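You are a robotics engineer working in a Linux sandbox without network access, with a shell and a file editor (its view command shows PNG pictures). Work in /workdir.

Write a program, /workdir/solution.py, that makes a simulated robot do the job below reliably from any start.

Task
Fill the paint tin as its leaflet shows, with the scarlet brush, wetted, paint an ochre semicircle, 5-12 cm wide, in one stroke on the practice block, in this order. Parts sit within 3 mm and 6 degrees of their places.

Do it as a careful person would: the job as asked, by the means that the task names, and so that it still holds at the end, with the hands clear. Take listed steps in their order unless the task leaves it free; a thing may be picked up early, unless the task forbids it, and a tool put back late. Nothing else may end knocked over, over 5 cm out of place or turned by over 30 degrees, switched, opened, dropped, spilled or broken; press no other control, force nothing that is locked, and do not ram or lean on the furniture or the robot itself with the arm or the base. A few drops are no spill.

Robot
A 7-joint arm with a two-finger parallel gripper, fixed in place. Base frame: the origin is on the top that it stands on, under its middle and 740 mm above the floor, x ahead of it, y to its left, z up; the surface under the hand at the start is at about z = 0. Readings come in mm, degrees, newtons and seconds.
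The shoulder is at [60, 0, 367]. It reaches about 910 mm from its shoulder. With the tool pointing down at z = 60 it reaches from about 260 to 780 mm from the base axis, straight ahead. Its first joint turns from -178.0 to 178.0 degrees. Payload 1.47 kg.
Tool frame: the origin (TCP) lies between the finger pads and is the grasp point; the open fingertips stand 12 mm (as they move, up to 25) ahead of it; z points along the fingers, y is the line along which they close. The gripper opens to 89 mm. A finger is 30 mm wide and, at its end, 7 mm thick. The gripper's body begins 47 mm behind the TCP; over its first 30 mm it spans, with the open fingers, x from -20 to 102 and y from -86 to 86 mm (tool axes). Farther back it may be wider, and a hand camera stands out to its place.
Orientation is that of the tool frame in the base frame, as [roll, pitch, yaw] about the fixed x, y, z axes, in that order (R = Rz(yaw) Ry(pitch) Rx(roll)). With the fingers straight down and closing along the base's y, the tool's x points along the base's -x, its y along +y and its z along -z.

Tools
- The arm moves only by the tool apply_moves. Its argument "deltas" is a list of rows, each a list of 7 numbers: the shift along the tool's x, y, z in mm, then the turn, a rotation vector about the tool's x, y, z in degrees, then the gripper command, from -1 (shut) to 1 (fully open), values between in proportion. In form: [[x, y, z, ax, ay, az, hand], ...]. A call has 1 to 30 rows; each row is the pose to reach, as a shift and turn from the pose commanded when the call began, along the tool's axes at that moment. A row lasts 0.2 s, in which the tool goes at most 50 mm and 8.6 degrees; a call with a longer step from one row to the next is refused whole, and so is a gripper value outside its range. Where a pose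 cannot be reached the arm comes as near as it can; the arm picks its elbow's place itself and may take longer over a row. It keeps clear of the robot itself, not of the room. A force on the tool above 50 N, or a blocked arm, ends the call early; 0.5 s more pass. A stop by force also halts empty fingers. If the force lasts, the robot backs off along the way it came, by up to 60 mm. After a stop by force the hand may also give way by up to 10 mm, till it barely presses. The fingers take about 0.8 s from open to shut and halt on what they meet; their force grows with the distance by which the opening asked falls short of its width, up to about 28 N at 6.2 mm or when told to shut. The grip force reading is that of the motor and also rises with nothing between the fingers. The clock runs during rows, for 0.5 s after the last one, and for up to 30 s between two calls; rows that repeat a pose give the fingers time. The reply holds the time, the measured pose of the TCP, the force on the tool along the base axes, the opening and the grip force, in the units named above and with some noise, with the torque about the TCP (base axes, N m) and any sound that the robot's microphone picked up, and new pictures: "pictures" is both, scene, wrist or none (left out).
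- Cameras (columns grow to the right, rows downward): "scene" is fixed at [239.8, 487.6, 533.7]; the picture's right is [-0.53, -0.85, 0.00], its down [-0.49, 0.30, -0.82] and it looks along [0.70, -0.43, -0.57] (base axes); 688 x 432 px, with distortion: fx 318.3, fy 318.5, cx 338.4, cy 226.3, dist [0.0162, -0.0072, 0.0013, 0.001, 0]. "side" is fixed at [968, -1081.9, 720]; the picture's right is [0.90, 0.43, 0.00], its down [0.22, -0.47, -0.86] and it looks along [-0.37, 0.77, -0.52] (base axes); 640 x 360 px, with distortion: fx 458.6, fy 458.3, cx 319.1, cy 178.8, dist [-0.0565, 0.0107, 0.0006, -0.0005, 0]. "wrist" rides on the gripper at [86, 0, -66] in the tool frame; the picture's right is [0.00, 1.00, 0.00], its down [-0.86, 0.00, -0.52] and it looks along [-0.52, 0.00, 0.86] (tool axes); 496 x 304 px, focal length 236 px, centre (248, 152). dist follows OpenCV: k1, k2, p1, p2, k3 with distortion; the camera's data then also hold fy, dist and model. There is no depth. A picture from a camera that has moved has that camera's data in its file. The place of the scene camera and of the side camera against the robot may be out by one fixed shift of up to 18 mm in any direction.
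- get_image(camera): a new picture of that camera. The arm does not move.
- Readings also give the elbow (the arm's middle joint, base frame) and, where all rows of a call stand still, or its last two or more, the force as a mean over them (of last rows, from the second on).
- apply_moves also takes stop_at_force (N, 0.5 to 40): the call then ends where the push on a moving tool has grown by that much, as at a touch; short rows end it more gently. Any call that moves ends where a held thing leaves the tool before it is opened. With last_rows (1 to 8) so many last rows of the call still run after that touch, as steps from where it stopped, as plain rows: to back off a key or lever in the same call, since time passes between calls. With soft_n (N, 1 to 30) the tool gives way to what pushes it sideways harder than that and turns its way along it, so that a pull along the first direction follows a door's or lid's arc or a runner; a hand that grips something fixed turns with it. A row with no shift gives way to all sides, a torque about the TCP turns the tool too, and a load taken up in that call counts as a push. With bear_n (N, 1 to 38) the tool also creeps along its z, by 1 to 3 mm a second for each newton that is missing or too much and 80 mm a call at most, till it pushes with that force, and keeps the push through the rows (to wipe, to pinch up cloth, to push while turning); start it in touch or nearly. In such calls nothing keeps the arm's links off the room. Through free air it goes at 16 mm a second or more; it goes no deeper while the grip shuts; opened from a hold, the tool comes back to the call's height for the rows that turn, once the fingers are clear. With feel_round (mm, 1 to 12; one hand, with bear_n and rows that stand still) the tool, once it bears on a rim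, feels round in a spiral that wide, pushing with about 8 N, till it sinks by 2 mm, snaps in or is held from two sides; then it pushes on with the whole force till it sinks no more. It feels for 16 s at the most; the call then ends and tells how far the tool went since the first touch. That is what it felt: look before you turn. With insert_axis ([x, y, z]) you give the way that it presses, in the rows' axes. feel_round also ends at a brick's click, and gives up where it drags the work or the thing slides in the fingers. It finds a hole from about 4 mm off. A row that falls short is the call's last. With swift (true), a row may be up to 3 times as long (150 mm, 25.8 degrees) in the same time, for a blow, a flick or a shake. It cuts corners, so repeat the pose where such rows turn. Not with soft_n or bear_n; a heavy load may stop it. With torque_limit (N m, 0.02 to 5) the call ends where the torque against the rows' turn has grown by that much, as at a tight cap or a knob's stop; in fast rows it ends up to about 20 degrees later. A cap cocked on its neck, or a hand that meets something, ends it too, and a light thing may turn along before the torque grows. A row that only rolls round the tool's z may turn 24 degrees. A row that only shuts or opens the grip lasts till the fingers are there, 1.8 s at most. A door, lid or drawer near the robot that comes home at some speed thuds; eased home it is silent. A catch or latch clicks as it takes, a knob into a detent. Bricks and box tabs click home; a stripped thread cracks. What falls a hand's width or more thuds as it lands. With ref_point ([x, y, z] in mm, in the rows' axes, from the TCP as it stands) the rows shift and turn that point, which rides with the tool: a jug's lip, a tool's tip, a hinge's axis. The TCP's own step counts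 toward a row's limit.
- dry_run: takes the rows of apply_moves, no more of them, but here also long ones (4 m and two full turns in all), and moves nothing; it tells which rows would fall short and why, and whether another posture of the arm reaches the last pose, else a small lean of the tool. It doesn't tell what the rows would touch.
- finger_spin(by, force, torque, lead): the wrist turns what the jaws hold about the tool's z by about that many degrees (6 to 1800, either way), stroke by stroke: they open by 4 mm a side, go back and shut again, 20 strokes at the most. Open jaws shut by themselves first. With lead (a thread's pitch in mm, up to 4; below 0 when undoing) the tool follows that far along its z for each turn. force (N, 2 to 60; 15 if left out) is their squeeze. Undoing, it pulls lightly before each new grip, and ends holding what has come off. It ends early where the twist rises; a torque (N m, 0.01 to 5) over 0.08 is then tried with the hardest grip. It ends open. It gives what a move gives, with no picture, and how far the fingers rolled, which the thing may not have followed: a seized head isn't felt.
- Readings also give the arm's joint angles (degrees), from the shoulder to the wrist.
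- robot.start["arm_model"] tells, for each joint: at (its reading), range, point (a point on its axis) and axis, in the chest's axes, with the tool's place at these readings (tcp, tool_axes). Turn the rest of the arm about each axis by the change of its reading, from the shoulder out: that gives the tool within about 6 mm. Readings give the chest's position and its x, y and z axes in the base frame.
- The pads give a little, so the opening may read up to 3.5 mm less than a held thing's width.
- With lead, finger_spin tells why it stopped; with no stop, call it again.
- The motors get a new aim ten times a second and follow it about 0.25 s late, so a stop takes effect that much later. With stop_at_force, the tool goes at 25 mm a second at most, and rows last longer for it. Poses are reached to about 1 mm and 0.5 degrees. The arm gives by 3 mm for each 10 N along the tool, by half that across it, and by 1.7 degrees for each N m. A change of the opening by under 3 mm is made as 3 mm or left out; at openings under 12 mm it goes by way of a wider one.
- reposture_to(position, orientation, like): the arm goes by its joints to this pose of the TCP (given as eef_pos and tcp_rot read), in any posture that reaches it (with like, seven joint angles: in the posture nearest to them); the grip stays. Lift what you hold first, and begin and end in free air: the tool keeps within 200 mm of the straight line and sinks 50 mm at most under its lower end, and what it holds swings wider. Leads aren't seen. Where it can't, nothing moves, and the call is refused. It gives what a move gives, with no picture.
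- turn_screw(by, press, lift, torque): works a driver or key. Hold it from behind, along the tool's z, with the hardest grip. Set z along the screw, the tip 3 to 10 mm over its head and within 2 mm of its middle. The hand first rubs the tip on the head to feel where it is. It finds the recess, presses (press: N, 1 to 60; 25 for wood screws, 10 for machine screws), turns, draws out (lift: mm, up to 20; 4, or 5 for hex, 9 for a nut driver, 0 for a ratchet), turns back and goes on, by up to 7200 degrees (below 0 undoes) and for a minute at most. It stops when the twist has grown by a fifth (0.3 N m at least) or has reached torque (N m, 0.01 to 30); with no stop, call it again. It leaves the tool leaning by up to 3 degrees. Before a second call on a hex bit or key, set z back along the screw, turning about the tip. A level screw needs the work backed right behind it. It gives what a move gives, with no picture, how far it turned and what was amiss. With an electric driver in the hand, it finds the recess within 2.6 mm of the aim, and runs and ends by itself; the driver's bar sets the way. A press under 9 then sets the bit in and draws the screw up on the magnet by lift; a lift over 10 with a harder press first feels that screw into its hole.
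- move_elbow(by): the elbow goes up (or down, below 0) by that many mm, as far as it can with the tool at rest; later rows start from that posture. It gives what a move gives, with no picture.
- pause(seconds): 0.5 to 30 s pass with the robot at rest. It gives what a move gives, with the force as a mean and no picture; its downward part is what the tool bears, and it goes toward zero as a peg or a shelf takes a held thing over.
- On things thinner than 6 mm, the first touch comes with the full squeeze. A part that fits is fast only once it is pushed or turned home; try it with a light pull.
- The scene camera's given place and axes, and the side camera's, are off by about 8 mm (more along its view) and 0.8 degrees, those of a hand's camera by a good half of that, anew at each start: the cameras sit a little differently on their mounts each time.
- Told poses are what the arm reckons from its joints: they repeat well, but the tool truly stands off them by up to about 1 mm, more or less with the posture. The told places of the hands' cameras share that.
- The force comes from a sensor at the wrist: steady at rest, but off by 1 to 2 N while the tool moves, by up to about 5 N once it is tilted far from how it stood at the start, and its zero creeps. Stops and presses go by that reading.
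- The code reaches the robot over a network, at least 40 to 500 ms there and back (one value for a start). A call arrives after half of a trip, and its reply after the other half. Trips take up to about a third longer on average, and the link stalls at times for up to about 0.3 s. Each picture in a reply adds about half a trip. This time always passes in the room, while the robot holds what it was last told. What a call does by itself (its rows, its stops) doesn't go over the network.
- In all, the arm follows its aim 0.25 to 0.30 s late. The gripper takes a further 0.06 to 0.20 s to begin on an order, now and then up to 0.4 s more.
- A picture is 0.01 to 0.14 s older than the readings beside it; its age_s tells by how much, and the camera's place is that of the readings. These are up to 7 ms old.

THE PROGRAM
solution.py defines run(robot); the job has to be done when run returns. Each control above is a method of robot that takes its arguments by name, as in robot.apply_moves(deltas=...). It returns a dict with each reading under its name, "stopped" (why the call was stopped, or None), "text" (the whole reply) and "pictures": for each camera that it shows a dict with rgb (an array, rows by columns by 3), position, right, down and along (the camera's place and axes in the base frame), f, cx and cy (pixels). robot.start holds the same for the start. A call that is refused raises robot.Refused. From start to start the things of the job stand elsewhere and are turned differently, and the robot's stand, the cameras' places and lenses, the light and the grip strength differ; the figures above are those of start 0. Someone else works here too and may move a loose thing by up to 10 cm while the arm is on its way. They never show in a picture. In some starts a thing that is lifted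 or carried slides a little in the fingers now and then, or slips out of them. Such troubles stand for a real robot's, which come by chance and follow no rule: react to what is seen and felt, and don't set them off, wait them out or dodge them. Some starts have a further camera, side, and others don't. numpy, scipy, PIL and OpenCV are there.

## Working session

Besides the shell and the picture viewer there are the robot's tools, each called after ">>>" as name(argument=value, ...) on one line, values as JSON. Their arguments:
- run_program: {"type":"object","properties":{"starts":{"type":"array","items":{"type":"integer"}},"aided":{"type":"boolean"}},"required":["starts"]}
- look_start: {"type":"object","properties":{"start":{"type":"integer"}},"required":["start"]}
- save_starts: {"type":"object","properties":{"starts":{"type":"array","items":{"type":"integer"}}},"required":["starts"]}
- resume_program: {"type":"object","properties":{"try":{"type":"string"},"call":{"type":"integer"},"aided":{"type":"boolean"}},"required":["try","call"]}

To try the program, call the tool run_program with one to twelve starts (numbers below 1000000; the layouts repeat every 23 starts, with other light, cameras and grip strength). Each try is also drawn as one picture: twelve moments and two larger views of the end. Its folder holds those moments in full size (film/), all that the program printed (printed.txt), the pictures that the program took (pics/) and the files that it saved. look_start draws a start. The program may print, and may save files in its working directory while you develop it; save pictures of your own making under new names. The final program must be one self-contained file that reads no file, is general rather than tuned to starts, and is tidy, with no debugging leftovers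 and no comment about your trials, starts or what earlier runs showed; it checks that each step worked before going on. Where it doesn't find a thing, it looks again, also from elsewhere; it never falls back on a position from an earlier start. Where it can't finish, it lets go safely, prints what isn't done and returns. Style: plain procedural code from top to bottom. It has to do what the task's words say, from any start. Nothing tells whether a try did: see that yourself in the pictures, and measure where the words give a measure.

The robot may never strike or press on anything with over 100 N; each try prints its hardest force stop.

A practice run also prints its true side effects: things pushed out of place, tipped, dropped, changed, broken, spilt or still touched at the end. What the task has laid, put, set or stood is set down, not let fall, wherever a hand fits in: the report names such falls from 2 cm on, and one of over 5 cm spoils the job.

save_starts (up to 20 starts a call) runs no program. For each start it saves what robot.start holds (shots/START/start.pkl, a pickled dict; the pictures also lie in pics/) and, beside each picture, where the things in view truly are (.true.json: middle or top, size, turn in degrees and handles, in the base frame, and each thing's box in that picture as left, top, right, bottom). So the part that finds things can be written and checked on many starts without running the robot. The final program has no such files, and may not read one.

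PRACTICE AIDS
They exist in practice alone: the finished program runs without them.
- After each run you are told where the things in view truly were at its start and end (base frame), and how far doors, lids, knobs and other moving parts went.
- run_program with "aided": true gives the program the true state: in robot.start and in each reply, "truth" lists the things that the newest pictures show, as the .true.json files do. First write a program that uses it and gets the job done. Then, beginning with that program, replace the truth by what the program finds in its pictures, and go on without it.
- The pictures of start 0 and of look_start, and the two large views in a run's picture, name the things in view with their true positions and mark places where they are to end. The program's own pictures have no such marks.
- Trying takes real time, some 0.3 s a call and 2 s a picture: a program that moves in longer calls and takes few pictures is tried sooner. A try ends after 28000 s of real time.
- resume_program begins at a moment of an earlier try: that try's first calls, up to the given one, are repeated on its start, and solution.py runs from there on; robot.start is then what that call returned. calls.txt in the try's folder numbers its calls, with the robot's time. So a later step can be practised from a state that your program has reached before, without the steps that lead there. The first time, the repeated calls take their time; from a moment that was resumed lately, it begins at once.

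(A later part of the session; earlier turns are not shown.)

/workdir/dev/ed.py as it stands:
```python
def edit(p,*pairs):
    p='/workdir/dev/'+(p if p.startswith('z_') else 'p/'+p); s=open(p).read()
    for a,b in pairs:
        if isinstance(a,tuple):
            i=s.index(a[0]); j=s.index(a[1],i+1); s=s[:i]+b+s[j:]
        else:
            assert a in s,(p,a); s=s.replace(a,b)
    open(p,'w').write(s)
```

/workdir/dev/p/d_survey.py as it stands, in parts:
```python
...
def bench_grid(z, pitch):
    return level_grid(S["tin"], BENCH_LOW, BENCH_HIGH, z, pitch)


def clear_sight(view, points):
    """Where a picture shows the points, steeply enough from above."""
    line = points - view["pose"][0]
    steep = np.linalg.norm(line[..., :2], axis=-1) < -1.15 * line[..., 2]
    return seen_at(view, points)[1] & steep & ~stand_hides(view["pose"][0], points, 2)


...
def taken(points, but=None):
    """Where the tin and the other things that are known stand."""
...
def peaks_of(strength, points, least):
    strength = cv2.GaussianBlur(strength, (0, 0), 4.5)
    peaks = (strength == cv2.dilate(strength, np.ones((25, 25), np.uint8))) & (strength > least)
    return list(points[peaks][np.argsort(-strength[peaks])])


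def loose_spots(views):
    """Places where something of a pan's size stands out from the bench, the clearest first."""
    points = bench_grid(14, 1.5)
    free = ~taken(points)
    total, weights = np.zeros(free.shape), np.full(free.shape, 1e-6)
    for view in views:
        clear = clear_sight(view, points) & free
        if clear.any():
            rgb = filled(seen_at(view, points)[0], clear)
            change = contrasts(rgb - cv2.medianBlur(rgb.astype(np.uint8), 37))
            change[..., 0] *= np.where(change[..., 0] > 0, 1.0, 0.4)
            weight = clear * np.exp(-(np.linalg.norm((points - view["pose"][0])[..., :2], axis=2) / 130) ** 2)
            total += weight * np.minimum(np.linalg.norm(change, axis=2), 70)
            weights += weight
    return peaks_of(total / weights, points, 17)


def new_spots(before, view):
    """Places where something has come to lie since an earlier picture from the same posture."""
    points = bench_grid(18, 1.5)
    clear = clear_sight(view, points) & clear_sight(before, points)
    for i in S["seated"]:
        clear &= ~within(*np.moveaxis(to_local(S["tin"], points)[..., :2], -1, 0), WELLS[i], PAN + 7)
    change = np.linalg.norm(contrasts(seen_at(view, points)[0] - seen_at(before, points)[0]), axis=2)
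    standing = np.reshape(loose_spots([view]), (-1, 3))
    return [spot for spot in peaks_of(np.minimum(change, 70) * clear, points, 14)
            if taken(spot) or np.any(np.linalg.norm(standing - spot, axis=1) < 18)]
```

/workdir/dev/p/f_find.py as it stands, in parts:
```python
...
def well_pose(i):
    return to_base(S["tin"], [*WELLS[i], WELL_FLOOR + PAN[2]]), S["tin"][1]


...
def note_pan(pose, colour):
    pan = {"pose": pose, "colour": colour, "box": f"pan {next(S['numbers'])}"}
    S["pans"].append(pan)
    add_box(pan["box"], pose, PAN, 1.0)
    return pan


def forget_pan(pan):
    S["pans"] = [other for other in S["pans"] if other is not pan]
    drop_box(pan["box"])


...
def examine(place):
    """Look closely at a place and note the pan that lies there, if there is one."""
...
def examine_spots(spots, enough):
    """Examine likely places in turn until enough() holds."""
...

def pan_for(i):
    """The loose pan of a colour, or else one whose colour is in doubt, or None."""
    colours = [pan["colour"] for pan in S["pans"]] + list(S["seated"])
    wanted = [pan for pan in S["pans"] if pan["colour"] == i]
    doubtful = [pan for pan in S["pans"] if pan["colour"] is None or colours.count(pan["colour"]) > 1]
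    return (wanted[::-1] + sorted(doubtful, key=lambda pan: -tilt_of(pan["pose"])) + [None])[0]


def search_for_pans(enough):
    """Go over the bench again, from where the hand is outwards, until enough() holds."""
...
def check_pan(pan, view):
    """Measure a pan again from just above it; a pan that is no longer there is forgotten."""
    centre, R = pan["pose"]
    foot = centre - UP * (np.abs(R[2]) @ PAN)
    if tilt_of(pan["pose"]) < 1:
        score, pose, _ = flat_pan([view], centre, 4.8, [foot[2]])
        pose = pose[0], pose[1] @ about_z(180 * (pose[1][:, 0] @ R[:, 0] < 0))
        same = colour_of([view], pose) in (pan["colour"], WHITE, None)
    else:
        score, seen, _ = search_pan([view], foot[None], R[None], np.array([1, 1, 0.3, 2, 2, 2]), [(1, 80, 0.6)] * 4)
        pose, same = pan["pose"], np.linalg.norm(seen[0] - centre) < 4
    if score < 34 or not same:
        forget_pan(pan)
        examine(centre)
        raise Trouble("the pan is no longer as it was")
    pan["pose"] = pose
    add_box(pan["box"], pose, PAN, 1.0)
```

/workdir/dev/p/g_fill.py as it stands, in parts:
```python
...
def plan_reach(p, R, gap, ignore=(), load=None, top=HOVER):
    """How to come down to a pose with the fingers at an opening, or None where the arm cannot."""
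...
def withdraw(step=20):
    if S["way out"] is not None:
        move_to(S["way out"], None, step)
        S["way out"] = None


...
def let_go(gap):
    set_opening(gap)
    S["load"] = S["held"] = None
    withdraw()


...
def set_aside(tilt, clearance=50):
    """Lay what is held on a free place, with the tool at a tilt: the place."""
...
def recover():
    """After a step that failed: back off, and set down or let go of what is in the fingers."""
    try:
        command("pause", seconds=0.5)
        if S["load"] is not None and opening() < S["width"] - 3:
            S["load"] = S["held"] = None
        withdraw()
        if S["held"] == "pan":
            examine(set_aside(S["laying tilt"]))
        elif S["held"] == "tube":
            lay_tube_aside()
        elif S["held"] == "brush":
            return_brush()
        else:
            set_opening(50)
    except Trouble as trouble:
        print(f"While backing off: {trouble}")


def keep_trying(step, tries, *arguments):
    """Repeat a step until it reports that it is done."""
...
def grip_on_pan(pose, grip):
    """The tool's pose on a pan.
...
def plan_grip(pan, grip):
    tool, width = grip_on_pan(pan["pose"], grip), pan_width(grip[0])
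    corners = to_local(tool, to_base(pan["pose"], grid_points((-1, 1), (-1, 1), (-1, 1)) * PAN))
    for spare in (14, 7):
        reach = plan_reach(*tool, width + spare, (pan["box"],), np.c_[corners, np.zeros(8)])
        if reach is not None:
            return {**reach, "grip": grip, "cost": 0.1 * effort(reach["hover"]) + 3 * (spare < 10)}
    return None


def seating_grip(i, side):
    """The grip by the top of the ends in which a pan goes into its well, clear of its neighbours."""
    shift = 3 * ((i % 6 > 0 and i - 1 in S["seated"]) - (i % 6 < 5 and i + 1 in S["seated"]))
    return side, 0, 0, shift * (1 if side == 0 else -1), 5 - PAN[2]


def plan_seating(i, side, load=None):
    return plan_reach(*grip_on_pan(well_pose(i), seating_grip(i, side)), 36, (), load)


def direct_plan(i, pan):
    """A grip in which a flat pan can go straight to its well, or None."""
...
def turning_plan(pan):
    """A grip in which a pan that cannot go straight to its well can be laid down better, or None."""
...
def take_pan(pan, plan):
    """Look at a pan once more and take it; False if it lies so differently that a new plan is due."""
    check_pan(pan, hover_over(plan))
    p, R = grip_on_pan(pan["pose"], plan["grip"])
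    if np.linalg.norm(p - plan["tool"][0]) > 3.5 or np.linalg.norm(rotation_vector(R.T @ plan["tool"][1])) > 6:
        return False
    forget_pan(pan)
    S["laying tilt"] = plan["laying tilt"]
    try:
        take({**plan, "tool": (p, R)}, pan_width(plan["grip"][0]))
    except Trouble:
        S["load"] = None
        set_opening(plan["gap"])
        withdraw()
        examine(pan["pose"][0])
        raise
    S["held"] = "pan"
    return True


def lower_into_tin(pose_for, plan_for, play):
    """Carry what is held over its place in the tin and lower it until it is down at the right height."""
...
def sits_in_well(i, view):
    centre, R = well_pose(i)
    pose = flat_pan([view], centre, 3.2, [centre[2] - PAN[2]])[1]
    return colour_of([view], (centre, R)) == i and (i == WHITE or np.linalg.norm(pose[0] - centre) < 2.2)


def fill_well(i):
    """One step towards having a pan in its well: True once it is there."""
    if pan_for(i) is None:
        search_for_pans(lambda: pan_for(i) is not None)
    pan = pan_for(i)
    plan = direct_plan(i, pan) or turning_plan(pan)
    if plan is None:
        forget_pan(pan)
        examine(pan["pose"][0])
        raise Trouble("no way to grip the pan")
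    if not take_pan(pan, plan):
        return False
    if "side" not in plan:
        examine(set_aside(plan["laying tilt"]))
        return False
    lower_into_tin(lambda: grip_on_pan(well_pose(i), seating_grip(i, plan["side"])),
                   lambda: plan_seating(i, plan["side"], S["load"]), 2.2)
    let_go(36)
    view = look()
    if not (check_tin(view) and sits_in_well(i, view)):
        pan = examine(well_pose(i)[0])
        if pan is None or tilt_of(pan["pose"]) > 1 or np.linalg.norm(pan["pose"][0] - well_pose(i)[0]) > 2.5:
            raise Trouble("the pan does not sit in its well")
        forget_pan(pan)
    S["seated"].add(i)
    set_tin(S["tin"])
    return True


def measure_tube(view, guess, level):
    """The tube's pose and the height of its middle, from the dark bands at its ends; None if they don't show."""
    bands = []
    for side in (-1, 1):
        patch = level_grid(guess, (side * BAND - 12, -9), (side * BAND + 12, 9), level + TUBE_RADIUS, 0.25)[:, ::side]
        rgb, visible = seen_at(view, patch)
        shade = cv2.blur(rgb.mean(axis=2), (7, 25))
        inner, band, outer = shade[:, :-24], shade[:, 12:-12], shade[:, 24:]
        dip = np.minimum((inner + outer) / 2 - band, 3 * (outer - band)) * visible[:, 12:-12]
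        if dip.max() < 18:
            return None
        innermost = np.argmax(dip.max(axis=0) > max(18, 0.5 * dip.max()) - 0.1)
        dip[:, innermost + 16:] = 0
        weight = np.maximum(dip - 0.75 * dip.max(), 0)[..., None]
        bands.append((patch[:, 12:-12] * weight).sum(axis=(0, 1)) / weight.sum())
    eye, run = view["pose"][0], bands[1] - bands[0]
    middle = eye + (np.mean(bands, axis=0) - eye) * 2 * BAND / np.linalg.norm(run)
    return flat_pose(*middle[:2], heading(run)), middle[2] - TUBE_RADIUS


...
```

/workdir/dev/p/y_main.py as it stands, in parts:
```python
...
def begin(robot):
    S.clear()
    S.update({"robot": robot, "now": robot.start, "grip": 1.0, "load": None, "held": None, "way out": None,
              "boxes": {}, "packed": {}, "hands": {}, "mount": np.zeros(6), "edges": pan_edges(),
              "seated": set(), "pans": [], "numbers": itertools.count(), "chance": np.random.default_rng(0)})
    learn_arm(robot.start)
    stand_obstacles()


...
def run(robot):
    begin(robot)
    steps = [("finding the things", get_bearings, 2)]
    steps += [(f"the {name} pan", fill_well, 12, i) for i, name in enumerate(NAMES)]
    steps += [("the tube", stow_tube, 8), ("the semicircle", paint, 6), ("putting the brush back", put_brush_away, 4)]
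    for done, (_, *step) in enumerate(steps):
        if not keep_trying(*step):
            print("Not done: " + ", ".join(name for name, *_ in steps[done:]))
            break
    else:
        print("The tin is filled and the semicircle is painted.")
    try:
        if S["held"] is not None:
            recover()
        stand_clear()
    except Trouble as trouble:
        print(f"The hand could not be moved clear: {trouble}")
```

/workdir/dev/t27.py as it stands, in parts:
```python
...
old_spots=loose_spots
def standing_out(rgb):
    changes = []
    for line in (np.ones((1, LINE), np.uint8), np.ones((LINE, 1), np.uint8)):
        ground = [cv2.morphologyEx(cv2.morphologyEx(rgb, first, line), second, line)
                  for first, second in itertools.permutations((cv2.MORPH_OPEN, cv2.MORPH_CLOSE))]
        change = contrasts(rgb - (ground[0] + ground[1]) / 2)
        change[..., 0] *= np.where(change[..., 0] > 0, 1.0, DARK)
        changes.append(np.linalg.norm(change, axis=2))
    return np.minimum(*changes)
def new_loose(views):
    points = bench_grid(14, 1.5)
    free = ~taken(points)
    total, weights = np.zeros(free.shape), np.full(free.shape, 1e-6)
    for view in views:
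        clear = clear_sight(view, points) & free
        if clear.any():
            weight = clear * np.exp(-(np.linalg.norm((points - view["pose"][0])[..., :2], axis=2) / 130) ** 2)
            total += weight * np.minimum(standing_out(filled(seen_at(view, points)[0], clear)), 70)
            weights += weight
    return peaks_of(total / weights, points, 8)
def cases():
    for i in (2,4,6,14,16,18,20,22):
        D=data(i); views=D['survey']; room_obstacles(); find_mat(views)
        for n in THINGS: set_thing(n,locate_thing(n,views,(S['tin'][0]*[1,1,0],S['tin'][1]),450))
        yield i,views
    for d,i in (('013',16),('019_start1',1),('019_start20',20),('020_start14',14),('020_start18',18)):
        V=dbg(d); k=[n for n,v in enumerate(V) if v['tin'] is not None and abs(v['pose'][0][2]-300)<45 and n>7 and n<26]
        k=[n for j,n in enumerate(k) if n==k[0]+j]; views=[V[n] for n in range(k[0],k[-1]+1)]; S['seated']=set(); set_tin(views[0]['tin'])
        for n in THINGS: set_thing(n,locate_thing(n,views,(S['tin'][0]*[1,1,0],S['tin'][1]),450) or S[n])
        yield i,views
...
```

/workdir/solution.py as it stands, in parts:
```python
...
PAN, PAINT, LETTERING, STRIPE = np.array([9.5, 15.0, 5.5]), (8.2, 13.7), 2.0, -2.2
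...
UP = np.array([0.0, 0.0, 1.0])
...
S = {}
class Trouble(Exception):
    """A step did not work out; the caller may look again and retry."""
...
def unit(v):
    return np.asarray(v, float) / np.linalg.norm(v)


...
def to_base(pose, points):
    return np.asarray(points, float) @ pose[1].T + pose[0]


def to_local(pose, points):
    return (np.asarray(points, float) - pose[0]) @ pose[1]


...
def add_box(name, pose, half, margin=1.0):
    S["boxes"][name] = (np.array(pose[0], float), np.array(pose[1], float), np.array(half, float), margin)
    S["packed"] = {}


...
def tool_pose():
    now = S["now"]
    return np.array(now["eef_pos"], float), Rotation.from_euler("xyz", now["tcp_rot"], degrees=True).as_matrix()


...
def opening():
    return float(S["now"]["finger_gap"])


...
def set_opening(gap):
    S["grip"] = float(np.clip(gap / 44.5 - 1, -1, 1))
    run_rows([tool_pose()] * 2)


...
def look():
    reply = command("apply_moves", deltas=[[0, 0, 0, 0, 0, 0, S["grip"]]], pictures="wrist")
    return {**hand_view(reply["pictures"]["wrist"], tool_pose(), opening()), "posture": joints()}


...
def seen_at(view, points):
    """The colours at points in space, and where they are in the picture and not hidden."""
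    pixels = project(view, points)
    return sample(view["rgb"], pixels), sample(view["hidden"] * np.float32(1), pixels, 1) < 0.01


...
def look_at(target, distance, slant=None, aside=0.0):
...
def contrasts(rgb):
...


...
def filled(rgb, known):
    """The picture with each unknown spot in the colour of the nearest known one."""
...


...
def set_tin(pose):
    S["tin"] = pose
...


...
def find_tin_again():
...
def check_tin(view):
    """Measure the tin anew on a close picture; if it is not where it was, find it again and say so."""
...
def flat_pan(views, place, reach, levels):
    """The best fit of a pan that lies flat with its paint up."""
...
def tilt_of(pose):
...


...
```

```bash
cd /workdir && python3 - <<'E'
exec(open('/workdir/dev/ed.py').read())
edit('d_survey.py',(('def loose_spots','def new_spots'),'''def standing_out(rgb):
    """How much each spot differs from its surroundings both along and across, which straight edges do not."""
    changes = []
    for line in (np.ones((1, 41), np.uint8), np.ones((41, 1), np.uint8)):
        ground = [cv2.morphologyEx(cv2.morphologyEx(rgb, first, line), second, line)
                  for first, second in itertools.permutations((cv2.MORPH_OPEN, cv2.MORPH_CLOSE))]
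        change = contrasts(rgb - (ground[0] + ground[1]) / 2)
        change[..., 0] *= np.where(change[..., 0] > 0, 1.0, 0.7)
        changes.append(np.linalg.norm(change, axis=2))
    return np.minimum(*changes)


def loose_spots(views):
    """Places where something new of a pan's size stands out from the bench, the clearest first."""
    points = bench_grid(14, 1.5)
    free = ~taken(points)
    total, weights = np.zeros(free.shape), np.full(free.shape, 1e-6)
    for view in views:
        clear = clear_sight(view, points) & free
        if clear.any():
            weight = clear * np.exp(-(np.linalg.norm((points - view["pose"][0])[..., :2], axis=2) / 130) ** 2)
            total += weight * np.minimum(standing_out(filled(seen_at(view, points)[0], clear)), 70)
            weights += weight
    for pan in S["pans"]:
        total[np.linalg.norm((points - pan["pose"][0])[..., :2], axis=2) < 18] = 0
    return peaks_of(total / weights, points, 14)


'''))
edit('f_find.py',
('''def pan_for(i):''','''def look_round(place):
    """Examine a place, and whatever else stands out near it."""
    examine(place)
    spots = loose_spots([look_at(place * [1, 1, 0], 220)])
    examine_spots([spot for spot in spots if np.linalg.norm((spot - place)[:2]) < 90][:3], lambda: False)


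def pan_for(i):'''),
('''"box": f"pan {next(S['numbers'])}"}''','''"box": f"pan {next(S['numbers'])}", "unmoved": False}'''),
('''    """Measure a pan again from just above it; a pan that is no longer there is forgotten."""
''','''    """Measure a pan again from just above it; where it does not show, look at the place more closely."""
'''),
('''    if tilt_of(pan["pose"]) < 1:
        score, pose, _ = flat_pan([view], centre, 4.8''','''    if tilt_of(pan["pose"]) < 1 and unit(view["pose"][0] - centre)[2] > 0.5:
        score, pose, _ = flat_pan([view], centre, 4.8'''),
('''    if score < 34 or not same:
        forget_pan(pan)
        examine(centre)
        raise Trouble("the pan is no longer as it was")
    pan["pose"] = pose
    add_box(pan["box"], pose, PAN, 1.0)
''','''    if score >= 34 and same:
        pan["pose"] = pose
        add_box(pan["box"], pose, PAN, 1.0)
    elif not pan["unmoved"]:
        forget_pan(pan)
        again = examine(centre)
        if again is not None:
            again["unmoved"] = np.linalg.norm(again["pose"][0] - centre) < 3 and again["colour"] == pan["colour"]
        raise Trouble("the pan did not show as it was")
'''))
edit('g_fill.py',
('''        if S["load"] is not None and opening() < S["width"] - 3:
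            S["load"] = S["held"] = None
        withdraw()
        if S["held"] == "pan":
''','''        lost = S["load"] is not None and opening() < S["width"] - 3
        was_held, place = S["held"], tool_pose()[0]
        if lost:
            S["load"] = S["held"] = None
        withdraw()
        if S["held"] == "pan":
'''),
('''        else:
            set_opening(50)
    except''','''        else:
            set_opening(50)
            if lost and was_held == "pan":
                find_tin_again()
                look_round(place)
    except'''),
('''    corners = to_local(tool, to_base(pan["pose"], grid''','''    if any(np.linalg.norm(p - tool[0]) < 7 and R[:, 2] @ tool[1][:, 2] > 0.97 and abs(R[:, 1] @ tool[1][:, 1]) > 0.9
           for p, R in S["failed grips"]):
        return None
    corners = to_local(tool, to_base(pan["pose"], grid'''),
('''        S["load"] = None
        set_opening(plan["gap"])
        withdraw()
        examine(pan["pose"][0])
''','''        S["load"] = None
        S["failed grips"].append((p, R))
        set_opening(plan["gap"])
        withdraw()
        look_round(pan["pose"][0])
'''),
('''def plan_seating(i, side, load=None):
    return plan_reach(*grip_on_pan(well_pose(i), seating_grip(i, side)), 36, (), load)
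''','''def seating_tool(i, side):
    centre, R = well_pose(i)
    return grip_on_pan((centre - UP * S["tin"][0][2], R), seating_grip(i, side))


def plan_seating(i, side, load=None):
    return plan_reach(*seating_tool(i, side), 36, (), load)
'''),
(('def fill_well','def measure_tube'),'''def note_seated(i):
    S["seated"].add(i)
    set_tin(S["tin"])
    return True


def fill_well(i):
    """One step towards having a pan in its well: True once it is there."""
    if pan_for(i) is None:
        search_for_pans(lambda: pan_for(i) is not None)
    pan = pan_for(i)
    if pan["colour"] == i and tilt_of(pan["pose"]) < 1 and np.linalg.norm(pan["pose"][0] - well_pose(i)[0]) < 2.5:
        forget_pan(pan)
        return note_seated(i)
    plan = direct_plan(i, pan) or turning_plan(pan)
    if plan is None:
        S["failed grips"].clear()
        forget_pan(pan)
        examine(pan["pose"][0])
        raise Trouble("no way to grip the pan")
    if not take_pan(pan, plan):
        return False
    S["failed grips"].clear()
    if "side" not in plan:
        examine(set_aside(plan["laying tilt"]))
        return False
    lower_into_tin(lambda: seating_tool(i, plan["side"]), lambda: plan_seating(i, plan["side"], S["load"]), 3)
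    let_go(36)
    view = look()
    if check_tin(view) and sits_in_well(i, view):
        return note_seated(i)
    examine(well_pose(i)[0])
    raise Trouble("the pan did not show as seated")


'''))
edit('y_main.py',('''"seated": set(), "pans": [], "numbers": itertools.count(), "chance": np.random.default_rng(0)})''','''"seated": set(), "pans": [], "failed grips": [], "numbers": itertools.count(),
              "chance": np.random.default_rng(0)})'''),("fill_well, 12, i","fill_well, 16, i"))
E
dev/build.sh dev/z_debug.py && python3 -c "import ast;ast.parse(open('solution.py').read())" && python3 dev/t14.py 18 3
```

```text
2095 solution.py
18 11 87 1:t0 g[180, -40, 0, -8, -1] l-40 c10 | 4:t90 g[0, 60, 0, -8, 1] l20 c11 | 9:t0 g[90, 0, 0, 0, 4] l0 c3 | 10:t0 g[270, -10, 0, 0, 1] l-10 c4
3 12 94 1:t23 g[90, 10, 0, 0, 1] l10 c4 | 3:t0 g[180, 20, 0, 8, 2] l20 c6 | 6:t0 g[90, 10, 0, -4, 1] l10 c6 | 7:t0 g[180, 20, 0, 8, 2] l20 c6 | 11:t46 g[270, -60, 0, -8, 4] l-45 c8
```

```bash
cd /workdir && ls dev/p && wc -l dev/p/*.py solution.py && ls runs | tail -5
```

```text
a_head.py
b_arm.py
c_cam.py
d_survey.py
e_pan.py
f_find.py
g_fill.py
h_paint.py
y_main.py
z_collect.py
   116 dev/p/a_head.py
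   284 dev/p/b_arm.py
   368 dev/p/c_cam.py
   233 dev/p/d_survey.py
   129 dev/p/e_pan.py
   158 dev/p/f_find.py
   429 dev/p/g_fill.py
   247 dev/p/h_paint.py
    62 dev/p/y_main.py
    40 dev/p/z_collect.py
  2095 solution.py
  4161 total
023_start14
024_start14
025_start14
026_start14
027_start14
```

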